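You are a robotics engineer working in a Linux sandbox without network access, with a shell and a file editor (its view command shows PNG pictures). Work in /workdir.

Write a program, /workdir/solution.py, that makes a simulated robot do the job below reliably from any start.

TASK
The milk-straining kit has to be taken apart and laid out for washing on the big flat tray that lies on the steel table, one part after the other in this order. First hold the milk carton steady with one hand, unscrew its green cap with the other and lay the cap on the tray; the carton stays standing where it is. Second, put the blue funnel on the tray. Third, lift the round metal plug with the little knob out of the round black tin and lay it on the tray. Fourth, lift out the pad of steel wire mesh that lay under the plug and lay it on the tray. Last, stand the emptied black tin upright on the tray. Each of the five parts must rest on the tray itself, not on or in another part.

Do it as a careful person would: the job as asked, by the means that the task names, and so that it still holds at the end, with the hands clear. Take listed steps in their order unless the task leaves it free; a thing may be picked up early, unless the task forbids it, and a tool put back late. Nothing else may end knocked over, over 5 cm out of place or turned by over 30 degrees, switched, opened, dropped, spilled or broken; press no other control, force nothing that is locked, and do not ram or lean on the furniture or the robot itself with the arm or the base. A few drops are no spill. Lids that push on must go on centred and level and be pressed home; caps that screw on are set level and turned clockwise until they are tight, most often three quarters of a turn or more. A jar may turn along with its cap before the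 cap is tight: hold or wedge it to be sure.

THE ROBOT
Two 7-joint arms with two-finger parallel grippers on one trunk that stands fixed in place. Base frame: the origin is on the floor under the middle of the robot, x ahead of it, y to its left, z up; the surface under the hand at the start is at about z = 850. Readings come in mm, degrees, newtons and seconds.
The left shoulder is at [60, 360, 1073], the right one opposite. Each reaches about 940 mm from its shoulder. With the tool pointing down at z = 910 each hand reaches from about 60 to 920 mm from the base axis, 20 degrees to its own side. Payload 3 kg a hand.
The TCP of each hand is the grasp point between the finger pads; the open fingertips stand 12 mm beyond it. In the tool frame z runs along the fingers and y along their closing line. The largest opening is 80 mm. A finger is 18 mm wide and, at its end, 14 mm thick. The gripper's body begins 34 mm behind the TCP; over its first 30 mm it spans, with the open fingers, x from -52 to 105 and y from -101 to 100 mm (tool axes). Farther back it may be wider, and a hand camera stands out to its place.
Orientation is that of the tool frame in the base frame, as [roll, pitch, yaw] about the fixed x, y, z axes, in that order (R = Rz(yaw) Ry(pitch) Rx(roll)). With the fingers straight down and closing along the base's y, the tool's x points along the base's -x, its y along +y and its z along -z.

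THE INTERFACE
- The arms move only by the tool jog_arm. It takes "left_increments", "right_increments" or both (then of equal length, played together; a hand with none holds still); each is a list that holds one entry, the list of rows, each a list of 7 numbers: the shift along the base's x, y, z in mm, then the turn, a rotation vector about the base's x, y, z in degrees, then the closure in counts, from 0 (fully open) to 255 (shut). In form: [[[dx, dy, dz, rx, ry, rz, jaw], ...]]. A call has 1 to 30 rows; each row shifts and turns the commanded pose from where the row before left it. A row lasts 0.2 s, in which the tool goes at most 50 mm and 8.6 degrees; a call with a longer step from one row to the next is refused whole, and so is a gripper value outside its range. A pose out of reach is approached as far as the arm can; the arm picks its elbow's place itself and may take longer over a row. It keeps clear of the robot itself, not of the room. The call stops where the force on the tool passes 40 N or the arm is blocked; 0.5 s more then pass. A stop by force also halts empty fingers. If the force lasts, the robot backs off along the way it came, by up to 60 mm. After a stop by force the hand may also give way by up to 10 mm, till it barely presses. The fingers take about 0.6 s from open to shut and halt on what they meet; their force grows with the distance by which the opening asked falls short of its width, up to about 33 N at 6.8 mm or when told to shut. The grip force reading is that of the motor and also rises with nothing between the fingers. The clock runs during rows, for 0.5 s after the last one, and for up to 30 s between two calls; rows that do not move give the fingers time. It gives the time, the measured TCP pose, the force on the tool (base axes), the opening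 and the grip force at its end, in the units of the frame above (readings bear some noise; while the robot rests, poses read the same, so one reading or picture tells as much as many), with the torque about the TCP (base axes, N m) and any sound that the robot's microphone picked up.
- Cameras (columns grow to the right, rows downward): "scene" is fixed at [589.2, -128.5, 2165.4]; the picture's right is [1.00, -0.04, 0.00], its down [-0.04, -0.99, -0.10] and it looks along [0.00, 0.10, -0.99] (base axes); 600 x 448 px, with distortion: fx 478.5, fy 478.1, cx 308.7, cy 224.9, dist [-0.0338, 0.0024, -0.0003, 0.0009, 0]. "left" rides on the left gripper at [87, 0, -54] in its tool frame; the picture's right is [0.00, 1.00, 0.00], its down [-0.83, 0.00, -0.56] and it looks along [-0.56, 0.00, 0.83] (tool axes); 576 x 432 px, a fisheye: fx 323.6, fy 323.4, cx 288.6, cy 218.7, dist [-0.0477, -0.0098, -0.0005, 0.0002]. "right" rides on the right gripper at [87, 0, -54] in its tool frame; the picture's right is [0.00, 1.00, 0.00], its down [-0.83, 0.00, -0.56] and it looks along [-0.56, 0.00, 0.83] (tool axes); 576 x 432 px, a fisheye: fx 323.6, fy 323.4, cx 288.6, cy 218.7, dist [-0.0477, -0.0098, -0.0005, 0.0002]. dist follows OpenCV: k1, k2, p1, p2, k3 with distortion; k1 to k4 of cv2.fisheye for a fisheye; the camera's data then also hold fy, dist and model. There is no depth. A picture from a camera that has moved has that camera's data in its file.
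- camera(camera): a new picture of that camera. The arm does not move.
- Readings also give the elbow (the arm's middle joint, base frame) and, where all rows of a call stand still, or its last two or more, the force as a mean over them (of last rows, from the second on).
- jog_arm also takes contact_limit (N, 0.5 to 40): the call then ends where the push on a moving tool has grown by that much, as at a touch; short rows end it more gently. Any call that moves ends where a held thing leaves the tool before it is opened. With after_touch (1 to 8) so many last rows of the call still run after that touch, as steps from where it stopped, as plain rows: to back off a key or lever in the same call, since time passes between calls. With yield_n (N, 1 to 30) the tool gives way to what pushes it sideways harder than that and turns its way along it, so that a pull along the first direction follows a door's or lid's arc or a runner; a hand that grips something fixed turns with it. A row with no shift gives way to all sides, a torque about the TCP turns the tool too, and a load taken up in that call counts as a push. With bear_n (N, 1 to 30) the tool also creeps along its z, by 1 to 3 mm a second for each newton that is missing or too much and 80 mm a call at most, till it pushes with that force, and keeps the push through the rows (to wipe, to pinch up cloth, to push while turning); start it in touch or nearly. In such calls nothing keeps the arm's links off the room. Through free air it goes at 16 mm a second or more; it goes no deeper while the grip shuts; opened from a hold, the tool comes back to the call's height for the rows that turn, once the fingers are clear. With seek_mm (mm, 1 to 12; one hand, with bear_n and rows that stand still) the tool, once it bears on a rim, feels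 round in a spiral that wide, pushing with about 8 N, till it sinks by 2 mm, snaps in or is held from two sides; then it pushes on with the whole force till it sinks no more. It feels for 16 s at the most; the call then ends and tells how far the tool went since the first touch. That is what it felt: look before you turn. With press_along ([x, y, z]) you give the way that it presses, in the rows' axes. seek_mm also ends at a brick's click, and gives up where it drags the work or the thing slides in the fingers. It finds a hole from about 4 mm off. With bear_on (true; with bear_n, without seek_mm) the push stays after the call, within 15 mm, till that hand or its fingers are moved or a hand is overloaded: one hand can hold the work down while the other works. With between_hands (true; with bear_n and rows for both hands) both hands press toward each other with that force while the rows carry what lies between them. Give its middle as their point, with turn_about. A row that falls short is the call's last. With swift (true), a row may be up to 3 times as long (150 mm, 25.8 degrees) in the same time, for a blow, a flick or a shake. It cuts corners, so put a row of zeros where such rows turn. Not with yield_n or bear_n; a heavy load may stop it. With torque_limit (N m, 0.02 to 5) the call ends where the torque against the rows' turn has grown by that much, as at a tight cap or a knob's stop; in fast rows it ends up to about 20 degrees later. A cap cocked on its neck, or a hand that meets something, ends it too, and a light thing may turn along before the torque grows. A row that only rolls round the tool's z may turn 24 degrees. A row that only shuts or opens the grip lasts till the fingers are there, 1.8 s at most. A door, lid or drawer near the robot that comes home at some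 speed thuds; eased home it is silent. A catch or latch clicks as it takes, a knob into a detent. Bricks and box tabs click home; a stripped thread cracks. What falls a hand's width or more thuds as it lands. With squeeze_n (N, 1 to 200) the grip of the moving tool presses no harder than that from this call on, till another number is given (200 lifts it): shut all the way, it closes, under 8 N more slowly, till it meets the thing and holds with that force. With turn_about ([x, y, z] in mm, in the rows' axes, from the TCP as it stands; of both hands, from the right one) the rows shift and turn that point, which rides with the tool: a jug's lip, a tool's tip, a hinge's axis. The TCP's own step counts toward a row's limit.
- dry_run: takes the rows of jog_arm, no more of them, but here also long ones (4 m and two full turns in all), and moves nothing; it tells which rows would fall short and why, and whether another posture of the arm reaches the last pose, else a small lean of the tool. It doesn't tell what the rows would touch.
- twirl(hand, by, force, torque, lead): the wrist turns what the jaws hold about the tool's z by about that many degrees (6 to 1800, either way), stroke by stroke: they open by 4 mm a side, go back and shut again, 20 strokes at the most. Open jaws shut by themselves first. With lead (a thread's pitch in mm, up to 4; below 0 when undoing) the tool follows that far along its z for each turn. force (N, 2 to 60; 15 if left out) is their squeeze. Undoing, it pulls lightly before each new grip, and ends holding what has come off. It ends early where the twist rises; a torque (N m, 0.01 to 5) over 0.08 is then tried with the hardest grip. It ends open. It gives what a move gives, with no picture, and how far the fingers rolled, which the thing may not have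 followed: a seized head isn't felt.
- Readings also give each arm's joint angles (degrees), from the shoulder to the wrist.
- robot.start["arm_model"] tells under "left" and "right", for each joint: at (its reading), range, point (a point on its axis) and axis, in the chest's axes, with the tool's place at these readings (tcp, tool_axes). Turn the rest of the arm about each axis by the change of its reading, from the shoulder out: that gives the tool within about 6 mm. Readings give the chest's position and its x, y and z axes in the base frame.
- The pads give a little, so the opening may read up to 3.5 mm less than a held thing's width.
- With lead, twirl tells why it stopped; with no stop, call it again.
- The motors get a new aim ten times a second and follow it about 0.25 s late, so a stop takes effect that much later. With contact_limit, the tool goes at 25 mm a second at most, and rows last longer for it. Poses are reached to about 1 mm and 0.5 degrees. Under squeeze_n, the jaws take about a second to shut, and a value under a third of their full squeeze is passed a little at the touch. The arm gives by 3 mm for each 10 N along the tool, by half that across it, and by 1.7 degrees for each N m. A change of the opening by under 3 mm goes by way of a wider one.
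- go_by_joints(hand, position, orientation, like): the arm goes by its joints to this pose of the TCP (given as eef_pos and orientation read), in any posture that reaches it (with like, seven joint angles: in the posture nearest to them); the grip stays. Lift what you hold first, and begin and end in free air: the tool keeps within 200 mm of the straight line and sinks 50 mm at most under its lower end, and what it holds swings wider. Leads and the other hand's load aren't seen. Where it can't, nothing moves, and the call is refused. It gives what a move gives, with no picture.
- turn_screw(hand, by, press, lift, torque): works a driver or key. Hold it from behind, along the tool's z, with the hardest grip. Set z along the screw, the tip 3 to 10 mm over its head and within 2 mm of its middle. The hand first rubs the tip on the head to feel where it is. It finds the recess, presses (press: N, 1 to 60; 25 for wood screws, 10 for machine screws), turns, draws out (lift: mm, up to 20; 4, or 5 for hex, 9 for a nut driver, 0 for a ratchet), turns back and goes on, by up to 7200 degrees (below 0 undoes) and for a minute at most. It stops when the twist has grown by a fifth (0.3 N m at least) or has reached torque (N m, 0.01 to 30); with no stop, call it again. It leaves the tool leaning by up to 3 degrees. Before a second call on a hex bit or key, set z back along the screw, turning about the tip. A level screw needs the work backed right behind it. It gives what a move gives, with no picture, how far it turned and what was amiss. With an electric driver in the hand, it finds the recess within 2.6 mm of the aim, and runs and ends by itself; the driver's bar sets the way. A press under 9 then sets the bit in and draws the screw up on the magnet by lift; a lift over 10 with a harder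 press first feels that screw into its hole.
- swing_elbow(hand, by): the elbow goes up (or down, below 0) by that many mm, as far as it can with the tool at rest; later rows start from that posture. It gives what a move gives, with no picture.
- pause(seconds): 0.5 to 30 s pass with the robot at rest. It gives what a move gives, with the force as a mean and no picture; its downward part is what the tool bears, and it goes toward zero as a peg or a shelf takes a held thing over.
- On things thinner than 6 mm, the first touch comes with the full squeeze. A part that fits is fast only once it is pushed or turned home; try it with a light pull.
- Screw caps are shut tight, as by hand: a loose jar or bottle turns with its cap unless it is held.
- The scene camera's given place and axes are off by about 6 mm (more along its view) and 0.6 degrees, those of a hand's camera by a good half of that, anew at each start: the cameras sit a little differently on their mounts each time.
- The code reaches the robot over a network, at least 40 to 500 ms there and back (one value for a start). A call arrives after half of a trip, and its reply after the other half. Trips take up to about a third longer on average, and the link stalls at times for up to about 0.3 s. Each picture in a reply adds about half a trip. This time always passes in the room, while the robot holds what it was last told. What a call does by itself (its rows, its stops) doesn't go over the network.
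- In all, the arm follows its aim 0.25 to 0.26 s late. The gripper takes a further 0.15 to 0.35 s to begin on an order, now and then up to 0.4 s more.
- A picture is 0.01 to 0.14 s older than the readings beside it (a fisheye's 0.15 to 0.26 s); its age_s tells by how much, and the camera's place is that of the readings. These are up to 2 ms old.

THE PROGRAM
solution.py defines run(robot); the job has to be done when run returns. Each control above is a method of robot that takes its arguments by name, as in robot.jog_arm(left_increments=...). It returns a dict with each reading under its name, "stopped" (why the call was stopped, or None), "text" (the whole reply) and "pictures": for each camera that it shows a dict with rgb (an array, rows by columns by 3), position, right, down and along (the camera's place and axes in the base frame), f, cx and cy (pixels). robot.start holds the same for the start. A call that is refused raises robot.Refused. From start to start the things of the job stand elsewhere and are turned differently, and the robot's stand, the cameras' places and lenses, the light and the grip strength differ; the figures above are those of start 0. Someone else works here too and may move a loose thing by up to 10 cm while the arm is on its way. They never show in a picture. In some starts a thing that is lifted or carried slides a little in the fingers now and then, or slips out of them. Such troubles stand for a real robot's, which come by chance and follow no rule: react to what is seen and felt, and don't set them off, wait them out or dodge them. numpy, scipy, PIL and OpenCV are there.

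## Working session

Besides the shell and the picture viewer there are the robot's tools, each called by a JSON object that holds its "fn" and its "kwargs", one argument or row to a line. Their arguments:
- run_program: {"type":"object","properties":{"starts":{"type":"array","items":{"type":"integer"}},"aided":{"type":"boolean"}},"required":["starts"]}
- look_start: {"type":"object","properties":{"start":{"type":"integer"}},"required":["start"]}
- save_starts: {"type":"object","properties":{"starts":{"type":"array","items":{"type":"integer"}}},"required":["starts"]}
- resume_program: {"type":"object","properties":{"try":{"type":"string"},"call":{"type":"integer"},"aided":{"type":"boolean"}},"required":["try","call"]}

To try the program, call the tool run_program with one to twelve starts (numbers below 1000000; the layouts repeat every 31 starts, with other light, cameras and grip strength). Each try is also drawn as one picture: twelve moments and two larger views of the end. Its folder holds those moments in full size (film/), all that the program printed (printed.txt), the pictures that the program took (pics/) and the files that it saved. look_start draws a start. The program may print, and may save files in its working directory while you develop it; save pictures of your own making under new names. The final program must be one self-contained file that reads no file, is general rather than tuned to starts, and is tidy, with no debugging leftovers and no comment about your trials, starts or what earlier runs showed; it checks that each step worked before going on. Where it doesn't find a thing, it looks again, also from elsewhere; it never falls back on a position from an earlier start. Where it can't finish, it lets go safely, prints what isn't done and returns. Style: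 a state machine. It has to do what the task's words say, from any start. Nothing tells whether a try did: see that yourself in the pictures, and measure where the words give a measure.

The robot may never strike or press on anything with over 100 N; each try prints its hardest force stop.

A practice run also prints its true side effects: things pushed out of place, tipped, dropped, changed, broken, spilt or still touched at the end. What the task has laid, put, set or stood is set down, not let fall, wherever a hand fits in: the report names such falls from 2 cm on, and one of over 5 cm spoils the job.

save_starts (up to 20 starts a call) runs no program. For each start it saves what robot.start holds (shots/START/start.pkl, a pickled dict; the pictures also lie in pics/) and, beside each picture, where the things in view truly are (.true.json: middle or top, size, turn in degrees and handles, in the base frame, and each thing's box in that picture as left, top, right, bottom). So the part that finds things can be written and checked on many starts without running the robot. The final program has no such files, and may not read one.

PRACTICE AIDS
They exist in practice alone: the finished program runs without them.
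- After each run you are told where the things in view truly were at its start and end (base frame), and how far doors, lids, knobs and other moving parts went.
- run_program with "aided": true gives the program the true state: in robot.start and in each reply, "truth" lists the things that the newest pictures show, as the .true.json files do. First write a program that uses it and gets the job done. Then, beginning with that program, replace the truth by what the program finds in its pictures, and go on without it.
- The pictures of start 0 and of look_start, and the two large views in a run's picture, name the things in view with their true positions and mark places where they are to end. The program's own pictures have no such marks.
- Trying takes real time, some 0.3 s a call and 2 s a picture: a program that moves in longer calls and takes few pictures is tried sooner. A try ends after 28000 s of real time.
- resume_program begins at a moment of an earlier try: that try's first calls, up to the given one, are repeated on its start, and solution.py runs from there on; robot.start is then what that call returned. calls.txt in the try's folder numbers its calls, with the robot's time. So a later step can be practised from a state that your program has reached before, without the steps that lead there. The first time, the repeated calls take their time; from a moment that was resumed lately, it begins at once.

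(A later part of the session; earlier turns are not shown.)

{"fn": "run_program", "kwargs": {
  "starts": [43,45,48,50,51,54,47,55,56,57],
  "aided": true
}}

```text
start 43: the program crashed; ended at 6 s after 4 calls; force stops 0; side effects: none; picture: runs/031_start43/film.png
truly, at the start (base frame, mm): long life milk carton middle [532.0, 97.0, 951.0], turned -82.0 degrees; funnel middle [311.0, -266.0, 912.0], turned -16.0 degrees; baking tray middle [912.0, -59.0, 860.0], turned 98.0 degrees; plug middle [370.0, 250.0, 902.0], turned -90.0 degrees; steel scourer middle [370.0, 250.0, 871.0], turned -90.0 degrees; cake tin middle [370.0, 250.0, 887.0], turned -90.0 degrees; lid middle [532.0, 97.0, 1051.0], turned -82.0 degrees; pastry brush middle [620.0, 400.0, 855.0], turned -78.0 degrees
truly, at the end (base frame, mm): long life milk carton middle [532.0, 97.0, 951.0], turned -82.0 degrees; funnel middle [311.0, -266.0, 912.0], turned -16.0 degrees; baking tray middle [912.0, -59.0, 860.0], turned 98.0 degrees; plug middle [370.0, 250.0, 902.0], turned -90.0 degrees; steel scourer middle [370.0, 250.0, 871.0], turned -90.0 degrees; cake tin middle [370.0, 250.0, 887.0], turned -90.0 degrees; lid middle [532.0, 97.0, 1051.0], turned -82.0 degrees
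Traceback (most recent call last):
  File "solution.py", line 1857, in run
    Job.__init__=i; _run(_Rob(robot)); print('END',_C['job'].done)
                    ~~~~^^^^^^^^^^^^^
  File "solution.py", line 1773, in run
    Job(robot).run()
    ~~~~~~~~~~~~~~^^
  File "solution.py", line 1217, in run
    state = state() if visits[state, self.part] <= PATIENCE else self.give_up
            ~~~~~^^
  File "solution.py", line 1843, in g
    _C['state']=name; print('STATE',name,s.part,f'cpu {_time.process_time():.0f}'); return f(s,*a,**k)
                                                                                           ~^^^^^^^^^^
  File "solution.py", line 1419, in survey
    self.note(name, fit)
    ~~~~~~~~~^^^^^^^^^^^
  File "solution.py", line 1835, in _n
    else: print(f'     see {name} {found.score:.2f} seen {found.seen:.2f}',found.thing.xy,f'z {found.thing.z:.0f} yaw {found.thing.yaw:.1f}','tipped'*found.thing.tipped,*(('err',found.thing.xy-_txy(name),f"{wrap(found.thing.yaw-_T[name]['yaw'],180):.1f}"*(name in('tray','carton'))) if name in _T else ()))
                                                                                                                                             ~~~~~~~~^~~~~~~~~~~~~~~~~~~
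TypeError: can't multiply sequence by non-int of type 'float'

start 45: the program crashed; ended at 7 s after 4 calls; force stops 0; side effects: none; picture: runs/031_start45/film.png
truly, at the start (base frame, mm): long life milk carton middle [523.0, 14.0, 951.0], turned 158.0 degrees; funnel middle [461.0, -213.0, 912.0], turned 63.0 degrees; baking tray middle [800.0, -60.0, 860.0], turned -90.0 degrees; plug middle [420.0, 200.0, 902.0], turned -90.0 degrees; steel scourer middle [420.0, 200.0, 871.0], turned -90.0 degrees; cake tin middle [420.0, 200.0, 887.0], turned -90.0 degrees; lid middle [523.0, 14.0, 1051.0], turned 158.0 degrees; pastry brush middle [670.0, 350.0, 855.0], turned -78.0 degrees
truly, at the end (base frame, mm): long life milk carton middle [523.0, 14.0, 951.0], turned 158.0 degrees; funnel middle [461.0, -213.0, 912.0], turned 63.0 degrees; baking tray middle [800.0, -60.0, 860.0], turned -90.0 degrees; plug middle [420.0, 200.0, 902.0], turned -90.0 degrees; steel scourer middle [420.0, 200.0, 871.0], turned -90.0 degrees; cake tin middle [420.0, 200.0, 887.0], turned -90.0 degrees; lid middle [523.0, 14.0, 1051.0], turned 158.0 degrees
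Traceback (most recent call last):
  File "solution.py", line 1857, in run
    Job.__init__=i; _run(_Rob(robot)); print('END',_C['job'].done)
                    ~~~~^^^^^^^^^^^^^
  File "solution.py", line 1773, in run
    Job(robot).run()
    ~~~~~~~~~~~~~~^^
  File "solution.py", line 1217, in run
    state = state() if visits[state, self.part] <= PATIENCE else self.give_up
            ~~~~~^^
  File "solution.py", line 1843, in g
    _C['state']=name; print('STATE',name,s.part,f'cpu {_time.process_time():.0f}'); return f(s,*a,**k)
                                                                                           ~^^^^^^^^^^
  File "solution.py", line 1419, in survey
    self.note(name, fit)
    ~~~~~~~~~^^^^^^^^^^^
  File "solution.py", line 1835, in _n
    else: print(f'     see {name} {found.score:.2f} seen {found.seen:.2f}',found.thing.xy,f'z {found.thing.z:.0f} yaw {found.thing.yaw:.1f}','tipped'*found.thing.tipped,*(('err',found.thing.xy-_txy(name),f"{wrap(found.thing.yaw-_T[name]['yaw'],180):.1f}"*(name in('tray','carton'))) if name in _T else ()))
                                                                                                                                             ~~~~~~~~^~~~~~~~~~~~~~~~~~~
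TypeError: can't multiply sequence by non-int of type 'float'

start 48: the program crashed; ended at 5 s after 4 calls; force stops 0; side effects: none; picture: runs/031_start48/film.png
truly, at the start (base frame, mm): long life milk carton middle [451.0, 65.0, 951.0], turned 125.0 degrees; funnel middle [278.0, -207.0, 912.0], turned -95.0 degrees; baking tray middle [872.0, 0.0, 860.0], turned -173.0 degrees; plug middle [370.0, 250.0, 902.0], turned -90.0 degrees; steel scourer middle [370.0, 250.0, 871.0], turned -90.0 degrees; cake tin middle [370.0, 250.0, 887.0], turned -90.0 degrees; lid middle [451.0, 65.0, 1051.0], turned 125.0 degrees; pastry brush middle [620.0, 400.0, 855.0], turned -78.0 degrees
truly, at the end (base frame, mm): long life milk carton middle [451.0, 65.0, 951.0], turned 125.0 degrees; funnel middle [278.0, -207.0, 912.0], turned -95.0 degrees; baking tray middle [872.0, 0.0, 860.0], turned -173.0 degrees; plug middle [370.0, 250.0, 902.0], turned -90.0 degrees; steel scourer middle [370.0, 250.0, 871.0], turned -90.0 degrees; cake tin middle [370.0, 250.0, 887.0], turned -90.0 degrees; lid middle [451.0, 65.0, 1051.0], turned 125.0 degrees
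Traceback (most recent call last):
  File "solution.py", line 1857, in run
    Job.__init__=i; _run(_Rob(robot)); print('END',_C['job'].done)
                    ~~~~^^^^^^^^^^^^^
  File "solution.py", line 1773, in run
    Job(robot).run()
    ~~~~~~~~~~~~~~^^
  File "solution.py", line 1217, in run
    state = state() if visits[state, self.part] <= PATIENCE else self.give_up
            ~~~~~^^
  File "solution.py", line 1843, in g
    _C['state']=name; print('STATE',name,s.part,f'cpu {_time.process_time():.0f}'); return f(s,*a,**k)
                                                                                           ~^^^^^^^^^^
  File "solution.py", line 1419, in survey
    self.note(name, fit)
    ~~~~~~~~~^^^^^^^^^^^
  File "solution.py", line 1835, in _n
    else: print(f'     see {name} {found.score:.2f} seen {found.seen:.2f}',found.thing.xy,f'z {found.thing.z:.0f} yaw {found.thing.yaw:.1f}','tipped'*found.thing.tipped,*(('err',found.thing.xy-_txy(name),f"{wrap(found.thing.yaw-_T[name]['yaw'],180):.1f}"*(name in('tray','carton'))) if name in _T else ()))
                                                                                                                                             ~~~~~~~~^~~~~~~~~~~~~~~~~~~
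TypeError: can't multiply sequence by non-int of type 'float'

start 50: the program crashed; ended at 6 s after 4 calls; force stops 0; side effects: none; picture: runs/031_start50/film.png
truly, at the start (base frame, mm): long life milk carton middle [412.0, 6.0, 951.0], turned 135.0 degrees; funnel middle [372.0, -183.0, 912.0], turned -160.0 degrees; baking tray middle [865.0, -79.0, 860.0], turned -155.0 degrees; plug middle [370.0, 200.0, 902.0], turned -90.0 degrees; steel scourer middle [370.0, 200.0, 871.0], turned -90.0 degrees; cake tin middle [370.0, 200.0, 887.0], turned -90.0 degrees; lid middle [412.0, 6.0, 1051.0], turned 135.0 degrees; pastry brush middle [620.0, 350.0, 855.0], turned -78.0 degrees
truly, at the end (base frame, mm): long life milk carton middle [412.0, 6.0, 951.0], turned 135.0 degrees; funnel middle [372.0, -183.0, 912.0], turned -160.0 degrees; baking tray middle [865.0, -79.0, 860.0], turned -155.0 degrees; plug middle [370.0, 200.0, 902.0], turned -90.0 degrees; steel scourer middle [370.0, 200.0, 871.0], turned -90.0 degrees; cake tin middle [370.0, 200.0, 887.0], turned -90.0 degrees; lid middle [412.0, 6.0, 1051.0], turned 135.0 degrees
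Traceback (most recent call last):
  File "solution.py", line 1857, in run
    Job.__init__=i; _run(_Rob(robot)); print('END',_C['job'].done)
                    ~~~~^^^^^^^^^^^^^
  File "solution.py", line 1773, in run
    Job(robot).run()
    ~~~~~~~~~~~~~~^^
  File "solution.py", line 1217, in run
    state = state() if visits[state, self.part] <= PATIENCE else self.give_up
            ~~~~~^^
  File "solution.py", line 1843, in g
    _C['state']=name; print('STATE',name,s.part,f'cpu {_time.process_time():.0f}'); return f(s,*a,**k)
                                                                                           ~^^^^^^^^^^
  File "solution.py", line 1419, in survey
    self.note(name, fit)
    ~~~~~~~~~^^^^^^^^^^^
  File "solution.py", line 1835, in _n
    else: print(f'     see {name} {found.score:.2f} seen {found.seen:.2f}',found.thing.xy,f'z {found.thing.z:.0f} yaw {found.thing.yaw:.1f}','tipped'*found.thing.tipped,*(('err',found.thing.xy-_txy(name),f"{wrap(found.thing.yaw-_T[name]['yaw'],180):.1f}"*(name in('tray','carton'))) if name in _T else ()))
                                                                                                                                             ~~~~~~~~^~~~~~~~~~~~~~~~~~~
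TypeError: can't multiply sequence by non-int of type 'float'

start 51: the program crashed; ended at 7 s after 4 calls; force stops 0; side effects: none; picture: runs/031_start51/film.png
truly, at the start (base frame, mm): long life milk carton middle [400.0, -71.0, 951.0], turned 178.0 degrees; funnel middle [451.0, -274.0, 912.0], turned 151.0 degrees; baking tray middle [870.0, -132.0, 860.0], turned -176.0 degrees; plug middle [320.0, 200.0, 902.0], turned -90.0 degrees; steel scourer middle [320.0, 200.0, 871.0], turned -90.0 degrees; cake tin middle [320.0, 200.0, 887.0], turned -90.0 degrees; lid middle [400.0, -71.0, 1051.0], turned 178.0 degrees; pastry brush middle [570.0, 350.0, 855.0], turned -78.0 degrees
truly, at the end (base frame, mm): long life milk carton middle [400.0, -71.0, 951.0], turned 178.0 degrees; funnel middle [451.0, -274.0, 912.0], turned 151.0 degrees; baking tray middle [870.0, -132.0, 860.0], turned -176.0 degrees; plug middle [320.0, 200.0, 902.0], turned -90.0 degrees; steel scourer middle [320.0, 200.0, 871.0], turned -90.0 degrees; cake tin middle [320.0, 200.0, 887.0], turned -90.0 degrees; lid middle [400.0, -71.0, 1051.0], turned 178.0 degrees
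Traceback (most recent call last):
  File "solution.py", line 1857, in run
    Job.__init__=i; _run(_Rob(robot)); print('END',_C['job'].done)
                    ~~~~^^^^^^^^^^^^^
  File "solution.py", line 1773, in run
    Job(robot).run()
    ~~~~~~~~~~~~~~^^
  File "solution.py", line 1217, in run
    state = state() if visits[state, self.part] <= PATIENCE else self.give_up
            ~~~~~^^
  File "solution.py", line 1843, in g
    _C['state']=name; print('STATE',name,s.part,f'cpu {_time.process_time():.0f}'); return f(s,*a,**k)
                                                                                           ~^^^^^^^^^^
  File "solution.py", line 1419, in survey
    self.note(name, fit)
    ~~~~~~~~~^^^^^^^^^^^
  File "solution.py", line 1835, in _n
    else: print(f'     see {name} {found.score:.2f} seen {found.seen:.2f}',found.thing.xy,f'z {found.thing.z:.0f} yaw {found.thing.yaw:.1f}','tipped'*found.thing.tipped,*(('err',found.thing.xy-_txy(name),f"{wrap(found.thing.yaw-_T[name]['yaw'],180):.1f}"*(name in('tray','carton'))) if name in _T else ()))
                                                                                                                                             ~~~~~~~~^~~~~~~~~~~~~~~~~~~
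TypeError: can't multiply sequence by non-int of type 'float'

start 54: the program crashed; ended at 6 s after 4 calls; force stops 0; side effects: none; picture: runs/031_start54/film.png
truly, at the start (base frame, mm): long life milk carton middle [532.0, -113.0, 951.0], turned -66.0 degrees; funnel middle [405.0, -283.0, 912.0], turned -172.0 degrees; baking tray middle [800.0, -60.0, 860.0], turned -90.0 degrees; plug middle [420.0, 200.0, 902.0], turned -90.0 degrees; steel scourer middle [420.0, 200.0, 871.0], turned -90.0 degrees; cake tin middle [420.0, 200.0, 887.0], turned -90.0 degrees; lid middle [532.0, -113.0, 1051.0], turned -66.0 degrees; deep steel basin middle [502.0, -540.0, 889.0], turned -90.0 degrees
truly, at the end (base frame, mm): long life milk carton middle [532.0, -113.0, 951.0], turned -66.0 degrees; funnel middle [405.0, -283.0, 912.0], turned -172.0 degrees; baking tray middle [800.0, -60.0, 860.0], turned -90.0 degrees; plug middle [420.0, 200.0, 902.0], turned -90.0 degrees; steel scourer middle [420.0, 200.0, 871.0], turned -90.0 degrees; cake tin middle [420.0, 200.0, 887.0], turned -90.0 degrees; lid middle [532.0, -113.0, 1051.0], turned -66.0 degrees
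Traceback (most recent call last):
  File "solution.py", line 1857, in run
    Job.__init__=i; _run(_Rob(robot)); print('END',_C['job'].done)
                    ~~~~^^^^^^^^^^^^^
  File "solution.py", line 1773, in run
    Job(robot).run()
    ~~~~~~~~~~~~~~^^
  File "solution.py", line 1217, in run
    state = state() if visits[state, self.part] <= PATIENCE else self.give_up
            ~~~~~^^
  File "solution.py", line 1843, in g
    _C['state']=name; print('STATE',name,s.part,f'cpu {_time.process_time():.0f}'); return f(s,*a,**k)
                                                                                           ~^^^^^^^^^^
  File "solution.py", line 1419, in survey
    self.note(name, fit)
    ~~~~~~~~~^^^^^^^^^^^
  File "solution.py", line 1835, in _n
    else: print(f'     see {name} {found.score:.2f} seen {found.seen:.2f}',found.thing.xy,f'z {found.thing.z:.0f} yaw {found.thing.yaw:.1f}','tipped'*found.thing.tipped,*(('err',found.thing.xy-_txy(name),f"{wrap(found.thing.yaw-_T[name]['yaw'],180):.1f}"*(name in('tray','carton'))) if name in _T else ()))
                                                                                                                                             ~~~~~~~~^~~~~~~~~~~~~~~~~~~
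TypeError: can't multiply sequence by non-int of type 'float'

start 47: the program crashed; ended at 5 s after 4 calls; force stops 0; side effects: none; picture: runs/031_start47/film.png
truly, at the start (base frame, mm): long life milk carton middle [371.0, -72.0, 951.0], turned 156.0 degrees; funnel middle [497.0, -225.0, 912.0], turned 96.0 degrees; baking tray middle [838.0, -128.0, 860.0], turned 92.0 degrees; plug middle [370.0, 250.0, 902.0], turned -90.0 degrees; steel scourer middle [370.0, 250.0, 871.0], turned -90.0 degrees; cake tin middle [370.0, 250.0, 887.0], turned -90.0 degrees; lid middle [371.0, -72.0, 1051.0], turned 156.0 degrees; deep steel basin middle [452.0, -490.0, 889.0], turned -90.0 degrees
truly, at the end (base frame, mm): long life milk carton middle [371.0, -72.0, 951.0], turned 156.0 degrees; funnel middle [497.0, -225.0, 912.0], turned 96.0 degrees; baking tray middle [838.0, -128.0, 860.0], turned 92.0 degrees; plug middle [370.0, 250.0, 902.0], turned -90.0 degrees; steel scourer middle [370.0, 250.0, 871.0], turned -90.0 degrees; cake tin middle [370.0, 250.0, 887.0], turned -90.0 degrees; lid middle [371.0, -72.0, 1051.0], turned 156.0 degrees
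Traceback (most recent call last):
  File "solution.py", line 1857, in run
    Job.__init__=i; _run(_Rob(robot)); print('END',_C['job'].done)
                    ~~~~^^^^^^^^^^^^^
  File "solution.py", line 1773, in run
    Job(robot).run()
    ~~~~~~~~~~~~~~^^
  File "solution.py", line 1217, in run
    state = state() if visits[state, self.part] <= PATIENCE else self.give_up
            ~~~~~^^
  File "solution.py", line 1843, in g
    _C['state']=name; print('STATE',name,s.part,f'cpu {_time.process_time():.0f}'); return f(s,*a,**k)
                                                                                           ~^^^^^^^^^^
  File "solution.py", line 1419, in survey
    self.note(name, fit)
    ~~~~~~~~~^^^^^^^^^^^
  File "solution.py", line 1835, in _n
    else: print(f'     see {name} {found.score:.2f} seen {found.seen:.2f}',found.thing.xy,f'z {found.thing.z:.0f} yaw {found.thing.yaw:.1f}','tipped'*found.thing.tipped,*(('err',found.thing.xy-_txy(name),f"{wrap(found.thing.yaw-_T[name]['yaw'],180):.1f}"*(name in('tray','carton'))) if name in _T else ()))
                                                                                                                                             ~~~~~~~~^~~~~~~~~~~~~~~~~~~
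TypeError: can't multiply sequence by non-int of type 'float'

start 55: the program crashed; ended at 6 s after 4 calls; force stops 0; side effects: none; picture: runs/031_start55/film.png
truly, at the start (base frame, mm): long life milk carton middle [521.0, -294.0, 951.0], turned 71.0 degrees; funnel middle [390.0, -286.0, 912.0], turned 177.0 degrees; baking tray middle [811.0, -122.0, 860.0], turned 89.0 degrees; plug middle [470.0, 150.0, 902.0], turned -90.0 degrees; steel scourer middle [470.0, 150.0, 871.0], turned -90.0 degrees; cake tin middle [470.0, 150.0, 887.0], turned -90.0 degrees; lid middle [521.0, -294.0, 1051.0], turned 71.0 degrees; pastry brush middle [720.0, 300.0, 855.0], turned -78.0 degrees
truly, at the end (base frame, mm): long life milk carton middle [521.0, -294.0, 951.0], turned 71.0 degrees; funnel middle [390.0, -286.0, 912.0], turned 177.0 degrees; baking tray middle [811.0, -122.0, 860.0], turned 89.0 degrees; plug middle [470.0, 150.0, 902.0], turned -90.0 degrees; steel scourer middle [470.0, 150.0, 871.0], turned -90.0 degrees; cake tin middle [470.0, 150.0, 887.0], turned -90.0 degrees; lid middle [521.0, -294.0, 1051.0], turned 71.0 degrees
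Traceback (most recent call last):
  File "solution.py", line 1857, in run
    Job.__init__=i; _run(_Rob(robot)); print('END',_C['job'].done)
                    ~~~~^^^^^^^^^^^^^
  File "solution.py", line 1773, in run
    Job(robot).run()
    ~~~~~~~~~~~~~~^^
  File "solution.py", line 1217, in run
    state = state() if visits[state, self.part] <= PATIENCE else self.give_up
            ~~~~~^^
  File "solution.py", line 1843, in g
    _C['state']=name; print('STATE',name,s.part,f'cpu {_time.process_time():.0f}'); return f(s,*a,**k)
                                                                                           ~^^^^^^^^^^
  File "solution.py", line 1419, in survey
    self.note(name, fit)
    ~~~~~~~~~^^^^^^^^^^^
  File "solution.py", line 1835, in _n
    else: print(f'     see {name} {found.score:.2f} seen {found.seen:.2f}',found.thing.xy,f'z {found.thing.z:.0f} yaw {found.thing.yaw:.1f}','tipped'*found.thing.tipped,*(('err',found.thing.xy-_txy(name),f"{wrap(found.thing.yaw-_T[name]['yaw'],180):.1f}"*(name in('tray','carton'))) if name in _T else ()))
                                                                                                                                             ~~~~~~~~^~~~~~~~~~~~~~~~~~~
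TypeError: can't multiply sequence by non-int of type 'float'

start 56: the program crashed; ended at 6 s after 4 calls; force stops 0; side effects: none; picture: runs/031_start56/film.png
truly, at the start (base frame, mm): long life milk carton middle [319.0, 13.0, 951.0], turned 48.0 degrees; funnel middle [392.0, -181.0, 912.0], turned -133.0 degrees; baking tray middle [914.0, -38.0, 860.0], turned -171.0 degrees; plug middle [420.0, 250.0, 902.0], turned -90.0 degrees; steel scourer middle [420.0, 250.0, 871.0], turned -90.0 degrees; cake tin middle [420.0, 250.0, 887.0], turned -90.0 degrees; lid middle [319.0, 13.0, 1051.0], turned 48.0 degrees; deep steel basin middle [502.0, -490.0, 889.0], turned -90.0 degrees
truly, at the end (base frame, mm): long life milk carton middle [319.0, 13.0, 951.0], turned 48.0 degrees; funnel middle [392.0, -181.0, 912.0], turned -133.0 degrees; baking tray middle [914.0, -38.0, 860.0], turned -171.0 degrees; plug middle [420.0, 250.0, 902.0], turned -90.0 degrees; steel scourer middle [420.0, 250.0, 871.0], turned -90.0 degrees; cake tin middle [420.0, 250.0, 887.0], turned -90.0 degrees; lid middle [319.0, 13.0, 1051.0], turned 48.0 degrees
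Traceback (most recent call last):
  File "solution.py", line 1857, in run
    Job.__init__=i; _run(_Rob(robot)); print('END',_C['job'].done)
                    ~~~~^^^^^^^^^^^^^
  File "solution.py", line 1773, in run
    Job(robot).run()
    ~~~~~~~~~~~~~~^^
  File "solution.py", line 1217, in run
    state = state() if visits[state, self.part] <= PATIENCE else self.give_up
            ~~~~~^^
  File "solution.py", line 1843, in g
    _C['state']=name; print('STATE',name,s.part,f'cpu {_time.process_time():.0f}'); return f(s,*a,**k)
                                                                                           ~^^^^^^^^^^
  File "solution.py", line 1419, in survey
    self.note(name, fit)
    ~~~~~~~~~^^^^^^^^^^^
  File "solution.py", line 1835, in _n
    else: print(f'     see {name} {found.score:.2f} seen {found.seen:.2f}',found.thing.xy,f'z {found.thing.z:.0f} yaw {found.thing.yaw:.1f}','tipped'*found.thing.tipped,*(('err',found.thing.xy-_txy(name),f"{wrap(found.thing.yaw-_T[name]['yaw'],180):.1f}"*(name in('tray','carton'))) if name in _T else ()))
                                                                                                                                             ~~~~~~~~^~~~~~~~~~~~~~~~~~~
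TypeError: can't multiply sequence by non-int of type 'float'

start 57: the program crashed; ended at 6 s after 4 calls; force stops 0; side effects: none; picture: runs/031_start57/film.png
truly, at the start (base frame, mm): long life milk carton middle [361.0, 68.0, 951.0], turned 39.0 degrees; funnel middle [401.0, -183.0, 912.0], turned 68.0 degrees; baking tray middle [823.0, -21.0, 860.0], turned 1.0 degrees; plug middle [370.0, 250.0, 902.0], turned -90.0 degrees; steel scourer middle [370.0, 250.0, 871.0], turned -90.0 degrees; cake tin middle [370.0, 250.0, 887.0], turned -90.0 degrees; lid middle [361.0, 68.0, 1051.0], turned 39.0 degrees
truly, at the end (base frame, mm): long life milk carton middle [361.0, 68.0, 951.0], turned 39.0 degrees; funnel middle [401.0, -183.0, 912.0], turned 68.0 degrees; baking tray middle [823.0, -21.0, 860.0], turned 1.0 degrees; plug middle [370.0, 250.0, 902.0], turned -90.0 degrees; steel scourer middle [370.0, 250.0, 871.0], turned -90.0 degrees; cake tin middle [370.0, 250.0, 887.0], turned -90.0 degrees; lid middle [361.0, 68.0, 1051.0], turned 39.0 degrees
Traceback (most recent call last):
  File "solution.py", line 1857, in run
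    Job.__init__=i; _run(_Rob(robot)); print('END',_C['job'].done)
                    ~~~~^^^^^^^^^^^^^
  File "solution.py", line 1773, in run
    Job(robot).run()
    ~~~~~~~~~~~~~~^^
  File "solution.py", line 1217, in run
    state = state() if visits[state, self.part] <= PATIENCE else self.give_up
            ~~~~~^^
  File "solution.py", line 1843, in g
    _C['state']=name; print('STATE',name,s.part,f'cpu {_time.process_time():.0f}'); return f(s,*a,**k)
                                                                                           ~^^^^^^^^^^
  File "solution.py", line 1419, in survey
    self.note(name, fit)
    ~~~~~~~~~^^^^^^^^^^^
  File "solution.py", line 1835, in _n
    else: print(f'     see {name} {found.score:.2f} seen {found.seen:.2f}',found.thing.xy,f'z {found.thing.z:.0f} yaw {found.thing.yaw:.1f}','tipped'*found.thing.tipped,*(('err',found.thing.xy-_txy(name),f"{wrap(found.thing.yaw-_T[name]['yaw'],180):.1f}"*(name in('tray','carton'))) if name in _T else ()))
                                                                                                                                             ~~~~~~~~^~~~~~~~~~~~~~~~~~~
TypeError: can't multiply sequence by non-int of type 'float'
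```

```bash
cd /workdir && cat dev/hook.py && cat build.sh && wc -l src/*
```

```text
# ======================= development logging =======================
import pickle as _pk, time as _time
np.set_printoptions(precision=1,suppress=True,linewidth=170)
_N={'carton':'long life milk carton','funnel':'funnel','tray':'baking tray','tin':'cake tin','plug':'plug','pad':'steel scourer','cap':'lid'}
_SAID=[]; _LOG=open('log.txt','w'); _print=print
def print(*a):
    _print(*a,file=_LOG,flush=True)
    if not str(a[0]).startswith((' ','STATE','END')) and a not in _SAID: _print(*a); _SAID.append(a)
_CHEAT=False; _DROP=__DROP__
_T={}; _C={'n':0,'job':None}
def _truth(rep):
    for t in (rep.get('truth') or []):
        for k,v in _N.items():
            if t['name']==v:
                o=_T.get(k); j=_C['job']
                held=j and j.load and j.load.part==k
                if o and not held and np.linalg.norm(np.subtract(o['centre'],t['centre']))>3: print('   TRUTH moved',k,o['centre'],'->',t['centre'],'yaw',t['yaw'],'tilt',t['tilt'])
                _T[k]=t
def _txy(n):
    t=_T[n]; xy=np.array(t['centre'][:2],float)
    return xy-10*heading(t['yaw']) if n=='funnel' and t['tilt']<20 else xy
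class _Rob:
    def __init__(s,r): s.r=r; s.start=r.start; s.Refused=r.Refused; _truth(r.start)
    def __getattr__(s,name):
        def f(**kw):
            _C['n']+=1
            j=_C['job']; drop=False
            if name=='jog_arm' and j.load and j.load.part in _DROP and _C.get('state')=='place':
                key=j.load.hand+'_increments'; rows=kw.get(key,[[]])[0]
                if len(rows)>=14 and 'contact_limit' not in kw:
                    _DROP.remove(j.load.part); k=_RNG.integers(0,len(rows)-7); rows=[list(r) for r in rows[:k+4]]
                    for r in rows[k:]: r[6]=closure(min(80,j.body.opening(j.load.hand)+(45 if j.load.part=='pad' else 14)))
                    getattr(s.r,name)(**{key:[rows]}); kw={key:[[[0]*6+[255]]]}; drop=True; _C['n']+=1
            rep=getattr(s.r,name)(**kw); _truth(rep)
            if drop: rep['stopped']='DROP: the held thing left the tool'; _C['fell']=j.load.part
            if name=='camera' and _C.get('fell') and any(t['name']==_N[_C['fell']] for t in rep.get('truth') or []) and not j.load:
                t=_T[_C['fell']]; print('FELL',_C.pop('fell'),t['centre'],'yaw',t['yaw'],'tilt',t['tilt'])
            if 'left the tool' in (rep.get('stopped') or '') and j.load: _C['fell']=j.load.part
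            if name!='camera':
                h=kw.get('hand') or ('left' if 'left_increments' in kw else 'right')
                rows=kw.get(h+'_increments',[[]])[0]
                odd=[l[:170] for l in rep['text'].split('\n') if not l.startswith(('left_','right_','chest','t:','stopped','left joints allow','right joints allow'))]
                print(f"  {_C['n']} t={rep['t']} {name[:3]}{len(rows)} {h[0]}",np.array(rep[h+'_eef_pos']),'F',np.array(rep[h+'_contact_force']),'w',rep[h+'_grip_width'],rep[h+'_grip_force'],'q',np.round(rep[h+'_joint angles']).astype(int),(rep['stopped'] or '')[:90],odd or '')
            return rep
        return f
_view=Body.view
def _v(s,hand,picture=None):
    v=_view(s,hand,picture); j=_C['job']
    _pk.dump(dict(pic=v.picture,error=s.errors[hand],gains=s.gains[hand],opening=s.opening(hand),hiding=v.hiding,truth=dict(_T),part=j.part,state=_C.get('state'),hand=hand,
        things={k:(t.xy,t.z,t.yaw,t.tipped) for k,t in j.things.items()}),open(f"v{_C['n']:03d}_{hand[0]}_{_C.get('state')}_{j.part}.pkl",'wb'))
    return v
Body.view=_v
_over=Body.overview
def _o(s):
    v=_over(s); _pk.dump(dict(pic=v.picture,hiding=v.hiding,truth=dict(_T)),open(f"s{_C['n']:03d}_{_C.get('state')}_{_C['job'].part}.pkl",'wb')); return v
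Body.overview=_o
_note=Job.note
def _n(s,name,found):
    if found.thing is None: print('     see',name,'none')
    else: print(f'     see {name} {found.score:.2f} seen {found.seen:.2f}',found.thing.xy,f'z {found.thing.z:.0f} yaw {found.thing.yaw:.1f}','tipped'*found.thing.tipped,*(('err',found.thing.xy-_txy(name),f"{wrap(found.thing.yaw-_T[name]['yaw'],180):.1f}"*(name in('tray','carton'))) if name in _T else ()))
    if _CHEAT and name in _T and name==(s.part if s.part!='cap' or 'cap' in s.things else 'carton') and _T[name]['tilt']<20 and (found.score<TRUSTED[name] or norm(found.thing.xy-_txy(name))>5) and name in s.things:
        print('     CHEAT',name); found=Fit(1,1,Thing(_txy(name),s.things[name].z,_T[name]['yaw']))
    return _note(s,name,found)
Job.note=_n
def _wrapstate(name):
    f=getattr(Job,name)
    def g(s,*a,**k):
        _C['state']=name; print('STATE',name,s.part,f'cpu {_time.process_time():.0f}'); return f(s,*a,**k)
    g.__name__=name; setattr(Job,name,g)
for _s in ('hover','grasp','slide_pad','survey','reach_carton','hold_carton','unscrew','pick','place','confirm','finish','leave_carton','recover','find','inspect','give_up','release_carton'):
    if hasattr(Job,_s): _wrapstate(_s)
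_refine=refine
def refine(view,name,guess,reach):
    f=_refine(view,name,guess,reach)
    if f.thing is not None and name in _T: print(f'       fit {name} {f.score:.2f} seen {f.seen:.2f} z {f.thing.z:.0f} err',f.thing.xy-_txy(name))
    return f
_run=run
def run(robot):
    global _RNG; _RNG=np.random.default_rng(int(robot.start['pictures']['left']['rgb'].sum()))
    init=Job.__init__
    def i(s,r): init(s,r); _C['job']=s
    Job.__init__=i; _run(_Rob(robot)); print('END',_C['job'].done)
#!/bin/bash
# build.sh final | build.sh [parts to drop on purpose]
cd /workdir; cat src/[a-f]_*.py > /tmp/lib.py
if [ "$1" = final ]; then cp /tmp/lib.py solution.py; else cat /tmp/lib.py dev/hook.py | sed "s/__DROP__/'$*'.split()/" > solution.py; fi
python3 -m py_compile solution.py; rm -rf __pycache__
  125 src/a_head.py
  159 src/b_arm.py
  361 src/c_see.py
  388 src/d_plan.py
  145 src/e_body.py
  595 src/f_job.py
 1773 total
```

```bash
cd /workdir && sed -i "s/'tipped'\*found.thing.tipped/f'tipped {found.thing.tipped}'*bool(found.thing.tipped)/" dev/hook.py && ./build.sh cap funnel plug pad tin && cat src/a_head.py src/b_arm.py
```

```text
"""Take the milk-straining kit apart and lay it out on the baking tray.

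Lengths are in mm, angles in degrees, places in the base frame.  The file holds, in this order:
the sizes of the things, the model of the arms, the picture work, the planning, the motions,
and the state machine that does the job.
"""
from collections import Counter, namedtuple
from contextlib import suppress
from copy import copy
from dataclasses import dataclass, replace

import cv2
import numpy as np
from scipy import ndimage
from scipy.spatial.transform import Rotation

HANDS = ("left", "right")
OTHER = {"left": "right", "right": "left"}
SIDE = {"left": -1, "right": 1}

TABLE = 850.0
FLOOR = TABLE + 4            # the inside of the tray, and of the tin
CLUTTER = TABLE + 82         # other kitchenware on the table is taken to be this high
TRAY_HALF = np.array([300.0, 200.0])
TRAY_TOP = TABLE + 20
CARTON_HALF = np.array([45.0, 30.5])
CARTON_SHOULDER = TABLE + 188
COLLAR = TABLE + 194         # the white ring under the cap
CAP_TOP = TABLE + 206
TIN_WALL = 100.0             # radius of the middle of the tin's wall

# Outlines of the round parts as they stand: (radius, height over the foot).
PROFILE = {
    "cap": [(13.3, 0), (13, 8), (11.5, 11)],
    "funnel": [(57.5, 0), (57.5, 8), (8.5, 70), (6, 125)],
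    "plug": [(34, 1), (33, 4), (5, 10), (9, 21), (5, 27)],
    "pad": [(22, 2), (35, 11), (36, 18), (34, 25), (20, 33)],
    "tin": [(97, 0), (103, 75)],
}
PARTS = tuple(PROFILE)

# How a part lies if a fall has tipped it over: the angle of its axis from the vertical, and the heights
# on that axis of the point that then counts as its place and of the point where it is then gripped.
TIPPED = {"cap": (90, 5.5, 5.5), "funnel": (114, 38, 97), "plug": (141, 3, 3)}
PROPPED = (44, 57)           # the same angle for a plug that has slid off the pad and leans on it


class Trouble(Exception):
    """A step did not work."""


class NoWay(Trouble):
    """A motion could not be planned or was refused; nothing has moved."""


class Slip(Trouble):
    """The robot has felt a held thing go."""


@dataclass
class Thing:
    """Where a thing is and how it lies."""
    xy: np.ndarray           # the middle of its foot
    z: float = TABLE         # the height that it rests on
    yaw: float = 0.0
    lean: float = 0.0        # toward its yaw, where it stands on an edge of the tray
    fallen: bool = False
    tipped: float = 0.0      # the angle by which it has tipped toward its yaw


def turn(axis, angle):
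    return Rotation.from_euler(axis, angle, degrees=True).as_matrix()


def heading(angle):
    """The level unit vector(s) at this angle from the base's x."""
    return np.stack([np.cos(np.radians(angle)), np.sin(np.radians(angle))], -1)


def bearing(vector):
    vector = np.asarray(vector)
    return np.degrees(np.arctan2(vector[..., 1], vector[..., 0]))


def wrap(angle, period=360):
    return (angle + period / 2) % period - period / 2


def norm(vector):
    return np.linalg.norm(vector, axis=-1)


def local(xy, thing):
    """Level places in a thing's own axes."""
    return (np.asarray(xy) - thing.xy) @ turn("z", thing.yaw)[:2, :2]


def placed(name, thing, points):
    """Where points of an upright thing (from the middle of its foot) are as it lies now."""
    if thing.tipped:
        middle, (cos, sin) = TIPPED[name][1], heading(thing.tipped)
        low = min((height - middle) * cos - radius * sin for radius, height in PROFILE[name])
        points = (points - np.array([0, 0, middle])) @ turn("y", thing.tipped).T - [0, 0, low]
    elif thing.lean:
        points = points @ turn("y", thing.lean).T
    return points @ turn("z", thing.yaw).T + [*thing.xy, thing.z]


def hulls(name, thing):
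    """The thing as convex pieces, each a set of points; of the carton, only the green top."""
    if name == "carton":
        (a, b), top = CARTON_HALF, CARTON_SHOULDER - TABLE
        corners = [(u * a, v * (b - 1), top - drop) for u in (-1, 1) for v in (-1, 1) for drop in (0, 12)]
        return placed(name, thing, np.array([corners + [(-a, 0, top - 28), (a, 0, top - 28)]]))
    ring = heading(np.arange(0, 360, 10))
    rings = [np.c_[ring * radius, np.full(len(ring), height)] for radius, height in PROFILE[name]]
    return placed(name, thing, np.array([np.r_[a, b] for a, b in zip(rings, rings[1:])]))


def tool_axes(pose):
    """The tool's axes for poses (x, y, z, yaw, tilt, roll); zero angles point it straight down."""
    angles = np.asarray(pose, float)[..., 3:]
    return Rotation.from_euler("ZYX", angles, degrees=True).as_matrix() @ np.diag([-1.0, 1, -1])


# ---------------------------------------------------------------------------- the arms

CAMERA_AT = np.array([87.0, 0, -54])
CAMERA_AXES = np.array([[0, 1, 0], [-0.827, 0, -0.562], [-0.562, 0, 0.827]])

# The hand as balls (x, y, z, radius) in the tool's axes: its body, block, camera and flange.
HAND_BALLS = np.array(
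    [(0, y, z, 30) for y in np.linspace(-72, 72, 7) for z in (-64, -88)]
    + [(x, y, -52, 18) for x in (-10, 10) for y in (-86, 86)]
    + [(x, y, -82, 19) for x in (-12, 12) for y in (-87, 87)]
    + [(-38, 0, -55, 18), (-38, 0, -72, 18), (92, 0, -66, 21), (55, 0, -84, 12)]
    + [(0, y, -133, 25) for y in (-65, 65)]
    + [(0, 0, z, 46) for z in (-140, -180, -220)])


def fingers(opening=80):
    """Balls round the fingers, and round what lies between them."""
    half = opening / 2
    return np.array([(0, side * y, z, r) for side in (-1, 1)
                     for y, z, r in ((7, 2, 10), (half + 7, 2, 10), (half + 13, -20, 13))])


def riding(balls, tcp, axes):
    """Balls that ride on the tool, placed for each of its poses."""
    centres = np.einsum("nij,kj->nki", axes, balls[:, :3]) + tcp[:, None]
    return np.concatenate([centres, np.broadcast_to(balls[:, 3:], centres.shape[:2] + (1,))], -1)


class Arm:
    """Kinematics and bulk of one arm; every method takes many postures at once."""

    def __init__(self, start, hand):
        model = start["arm_model"][hand]
        chest, origin = np.array(start["chest axes"]).T, np.array(start["chest position"])
        self.side = SIDE[hand]
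        self.at = np.array(model["at"])
        self.low, self.high = np.array(model["range"]).T
        self.low[3] = 35         # an elbow any straighter gives no more reach, and may lock
        self.points = np.array(model["point"]) @ chest.T + origin
        self.axes = np.array(model["axis"]) @ chest.T
        self.axes /= norm(self.axes)[:, None]
        self.tcp = chest @ model["tcp"] + origin
        self.tool = Rotation.from_matrix(chest @ np.array(model["tool_axes"]).T).as_matrix()
        self.shoulder = self.points[0, :2]

    def forward(self, q):
        """The tool's place and axes, and a point and the direction of each joint."""
        q = np.atleast_2d(q)
        rot, shift = np.tile(np.eye(3), (len(q), 1, 1)), np.zeros((len(q), 3))
        points, axes = [], []
        for i in range(7):
            point, axis = rot @ self.points[i] + shift, rot @ self.axes[i]
            step = Rotation.from_rotvec(axis * np.radians(q[:, i:i + 1] - self.at[i])).as_matrix()
            rot, shift = step @ rot, np.einsum("nij,nj->ni", step, shift - point) + point
            points.append(point)
            axes.append(axis)
        return rot @ self.tcp + shift, rot @ self.tool, np.stack(points, 1), np.stack(axes, 1)

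    def inverse(self, tcp, axes, seed, rounds=24):
        """Postures near the seeds, and how far each keeps off the joints' ends (-99: no solution)."""
        q = np.clip(np.atleast_2d(seed), self.low + 1, self.high - 1)
        for i in range(rounds + 1):
            at, rot, points, joints = self.forward(q)
            twist = Rotation.from_matrix(axes @ rot.transpose(0, 2, 1)).as_rotvec()
            error = np.concatenate([(tcp - at) / 300, twist], 1)
            if i == rounds:
                break
            jac_t = np.concatenate([np.cross(joints, at[:, None] - points) / 300, joints], 2)
            jac = jac_t.transpose(0, 2, 1)
            solve = jac_t @ np.linalg.inv(jac @ jac_t + 2e-3 * np.eye(6))
            ease = np.clip(self.low + 20 - q, 0, 20) - np.clip(q - self.high + 20, 0, 20)
            ease *= 0.004 * (i < rounds - 6)
            step = np.einsum("nij,nj->ni", solve, error - np.einsum("nij,nj->ni", jac, ease)) + ease
            step *= np.minimum(1, 0.4 / (np.abs(step).max(1, keepdims=True) + 1e-9))
            q = np.clip(q + np.degrees(step), self.low + 1, self.high - 1)
        slack = np.minimum(q - self.low, self.high - q).min(1)
        return q, np.where(norm(error) < 0.006, slack, -99)

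    def upright(self, poses):
        """The elbow-up postures for poses with the fingers more or less down, as inverse gives."""
        poses = np.atleast_2d(poses)
        out = poses[:, :2] - self.shoulder
        seed = np.zeros((len(poses), 7))
        seed[:, 0] = self.side * bearing(out)
        seed[:, 1] = np.interp(norm(out), [300, 800], [-30, 50])
        seed[:, 3] = np.interp(norm(out), [300, 800], [160, 50])
        seed[:, 5] = 180 - seed[:, 1] - seed[:, 3]
        seed[:, 6] = seed[:, 0] - self.side * poses[:, 3]
        q, slack = self.inverse(poses[:, :3], tool_axes(poses), seed)
        twisted = np.minimum(seed[:, 6] - self.low[6], self.high[6] - seed[:, 6])
        return q, np.where(np.abs(q[:, 2]) < 35, np.minimum(slack, twisted), -99)

    def links(self, q):
        """Balls round the arm from the shoulder to the wrist."""
        _, _, points, axes = self.forward(q)
        shoulder, upper, elbow, wrist = (points[:, i] for i in (0, 2, 3, 4))
        along = axes[:, 4] * np.sign(np.sum(axes[:, 4] * (wrist - elbow), 1))[:, None]
        bulge = self.side * axes[:, 5]
        balls = [(shoulder + (upper - shoulder) * t, 68) for t in (0, 0.3, 0.6, 0.85)]
        balls += [(elbow + axes[:, 3] * d, 64) for d in (-50, 50)]
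        balls += [(wrist - along * d + bulge * b, r) for d, b, r in (
            (330, 0, 64), (265, 0, 62), (205, 15, 60), (150, 60, 45), (100, 78, 42), (50, 85, 45),
            (0, 80, 54), (0, 0, 58))]
        balls.append((wrist + (points[:, 6] - wrist) * 0.3, 52))
        return np.stack([np.c_[c, np.full(len(c), r)] for c, r in balls], 1)

    def bulk(self, q, load=None, opening=80):
        """Balls round the arm, then round its hand, then round the load if it has one."""
        tcp, axes, _, _ = self.forward(q)
        balls = np.concatenate([HAND_BALLS, fingers(opening), *([load.balls] if load else [])])
        return np.concatenate([self.links(q), riding(balls, tcp, axes)], 1)


# ---------------------------------------------------------------------------- clearance

# Parts that narrow toward the top, as stacked discs (radius, top); the funnel's lowest covers its tab.
STEPS = {"funnel": ((78, 5), (58, 20), (44, 40), (28, 62), (10, 125)), "plug": ((34, 7), (10, 27))}


def blocks(things):
    """The things as upright blocks with round corners: x, y, yaw, half sizes, radius, top."""
    rows = []
    for name, thing in things.items():
        if name == "tray":
            for angle, (out, length) in zip(thing.yaw + np.arange(0, 360, 90), [TRAY_HALF, TRAY_HALF[::-1]] * 2):
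                rows.append([*(thing.xy + (out - 5) * heading(angle)), angle, 5, length, 0, TRAY_TOP])
        elif name == "carton":
            rows.append([*thing.xy, thing.yaw, *CARTON_HALF, 0, CAP_TOP - 12])
            rows.append([*thing.xy, 0, 0, 0, 15, CAP_TOP])
        elif name in STEPS and not thing.tipped:
            rows += [[*thing.xy, 0, 0, 0, radius, thing.z + top] for radius, top in STEPS[name]]
        else:
            points = hulls(name, thing)
            rows.append([*thing.xy, 0, 0, 0, norm(points[..., :2] - thing.xy).max(), points[..., 2].max()])
    return np.array(rows).reshape(-1, 7)


def level_gap(balls, solids):
    """The level distance from each ball's centre to each block (below 0 over it)."""
    dx, dy = balls[..., 0, None] - solids[:, 0], balls[..., 1, None] - solids[:, 1]
    cos, sin = heading(solids[:, 2]).T
    u, v = np.abs(dx * cos + dy * sin) - solids[:, 3], np.abs(dy * cos - dx * sin) - solids[:, 4]
    return (np.hypot(np.maximum(u, 0), np.maximum(v, 0)) + np.minimum(np.maximum(u, v), 0)
            - solids[:, 5])


def gap(balls, solids):
    """For each set of balls, the least free distance to the blocks."""
    side, up = level_gap(balls, solids), balls[..., 2, None] - solids[:, 6]
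    free = np.hypot(np.maximum(side, 0), np.maximum(up, 0)) + np.minimum(np.maximum(side, up), 0)
    return (free - balls[..., 3, None]).min((-1, -2), initial=999)


def apart(balls, others):
    """For each set of balls, the least free distance to one other set."""
    free = norm(balls[..., None, :3] - others[:, :3]) - balls[..., 3, None] - others[:, 3]
    return free.min((-1, -2))
```

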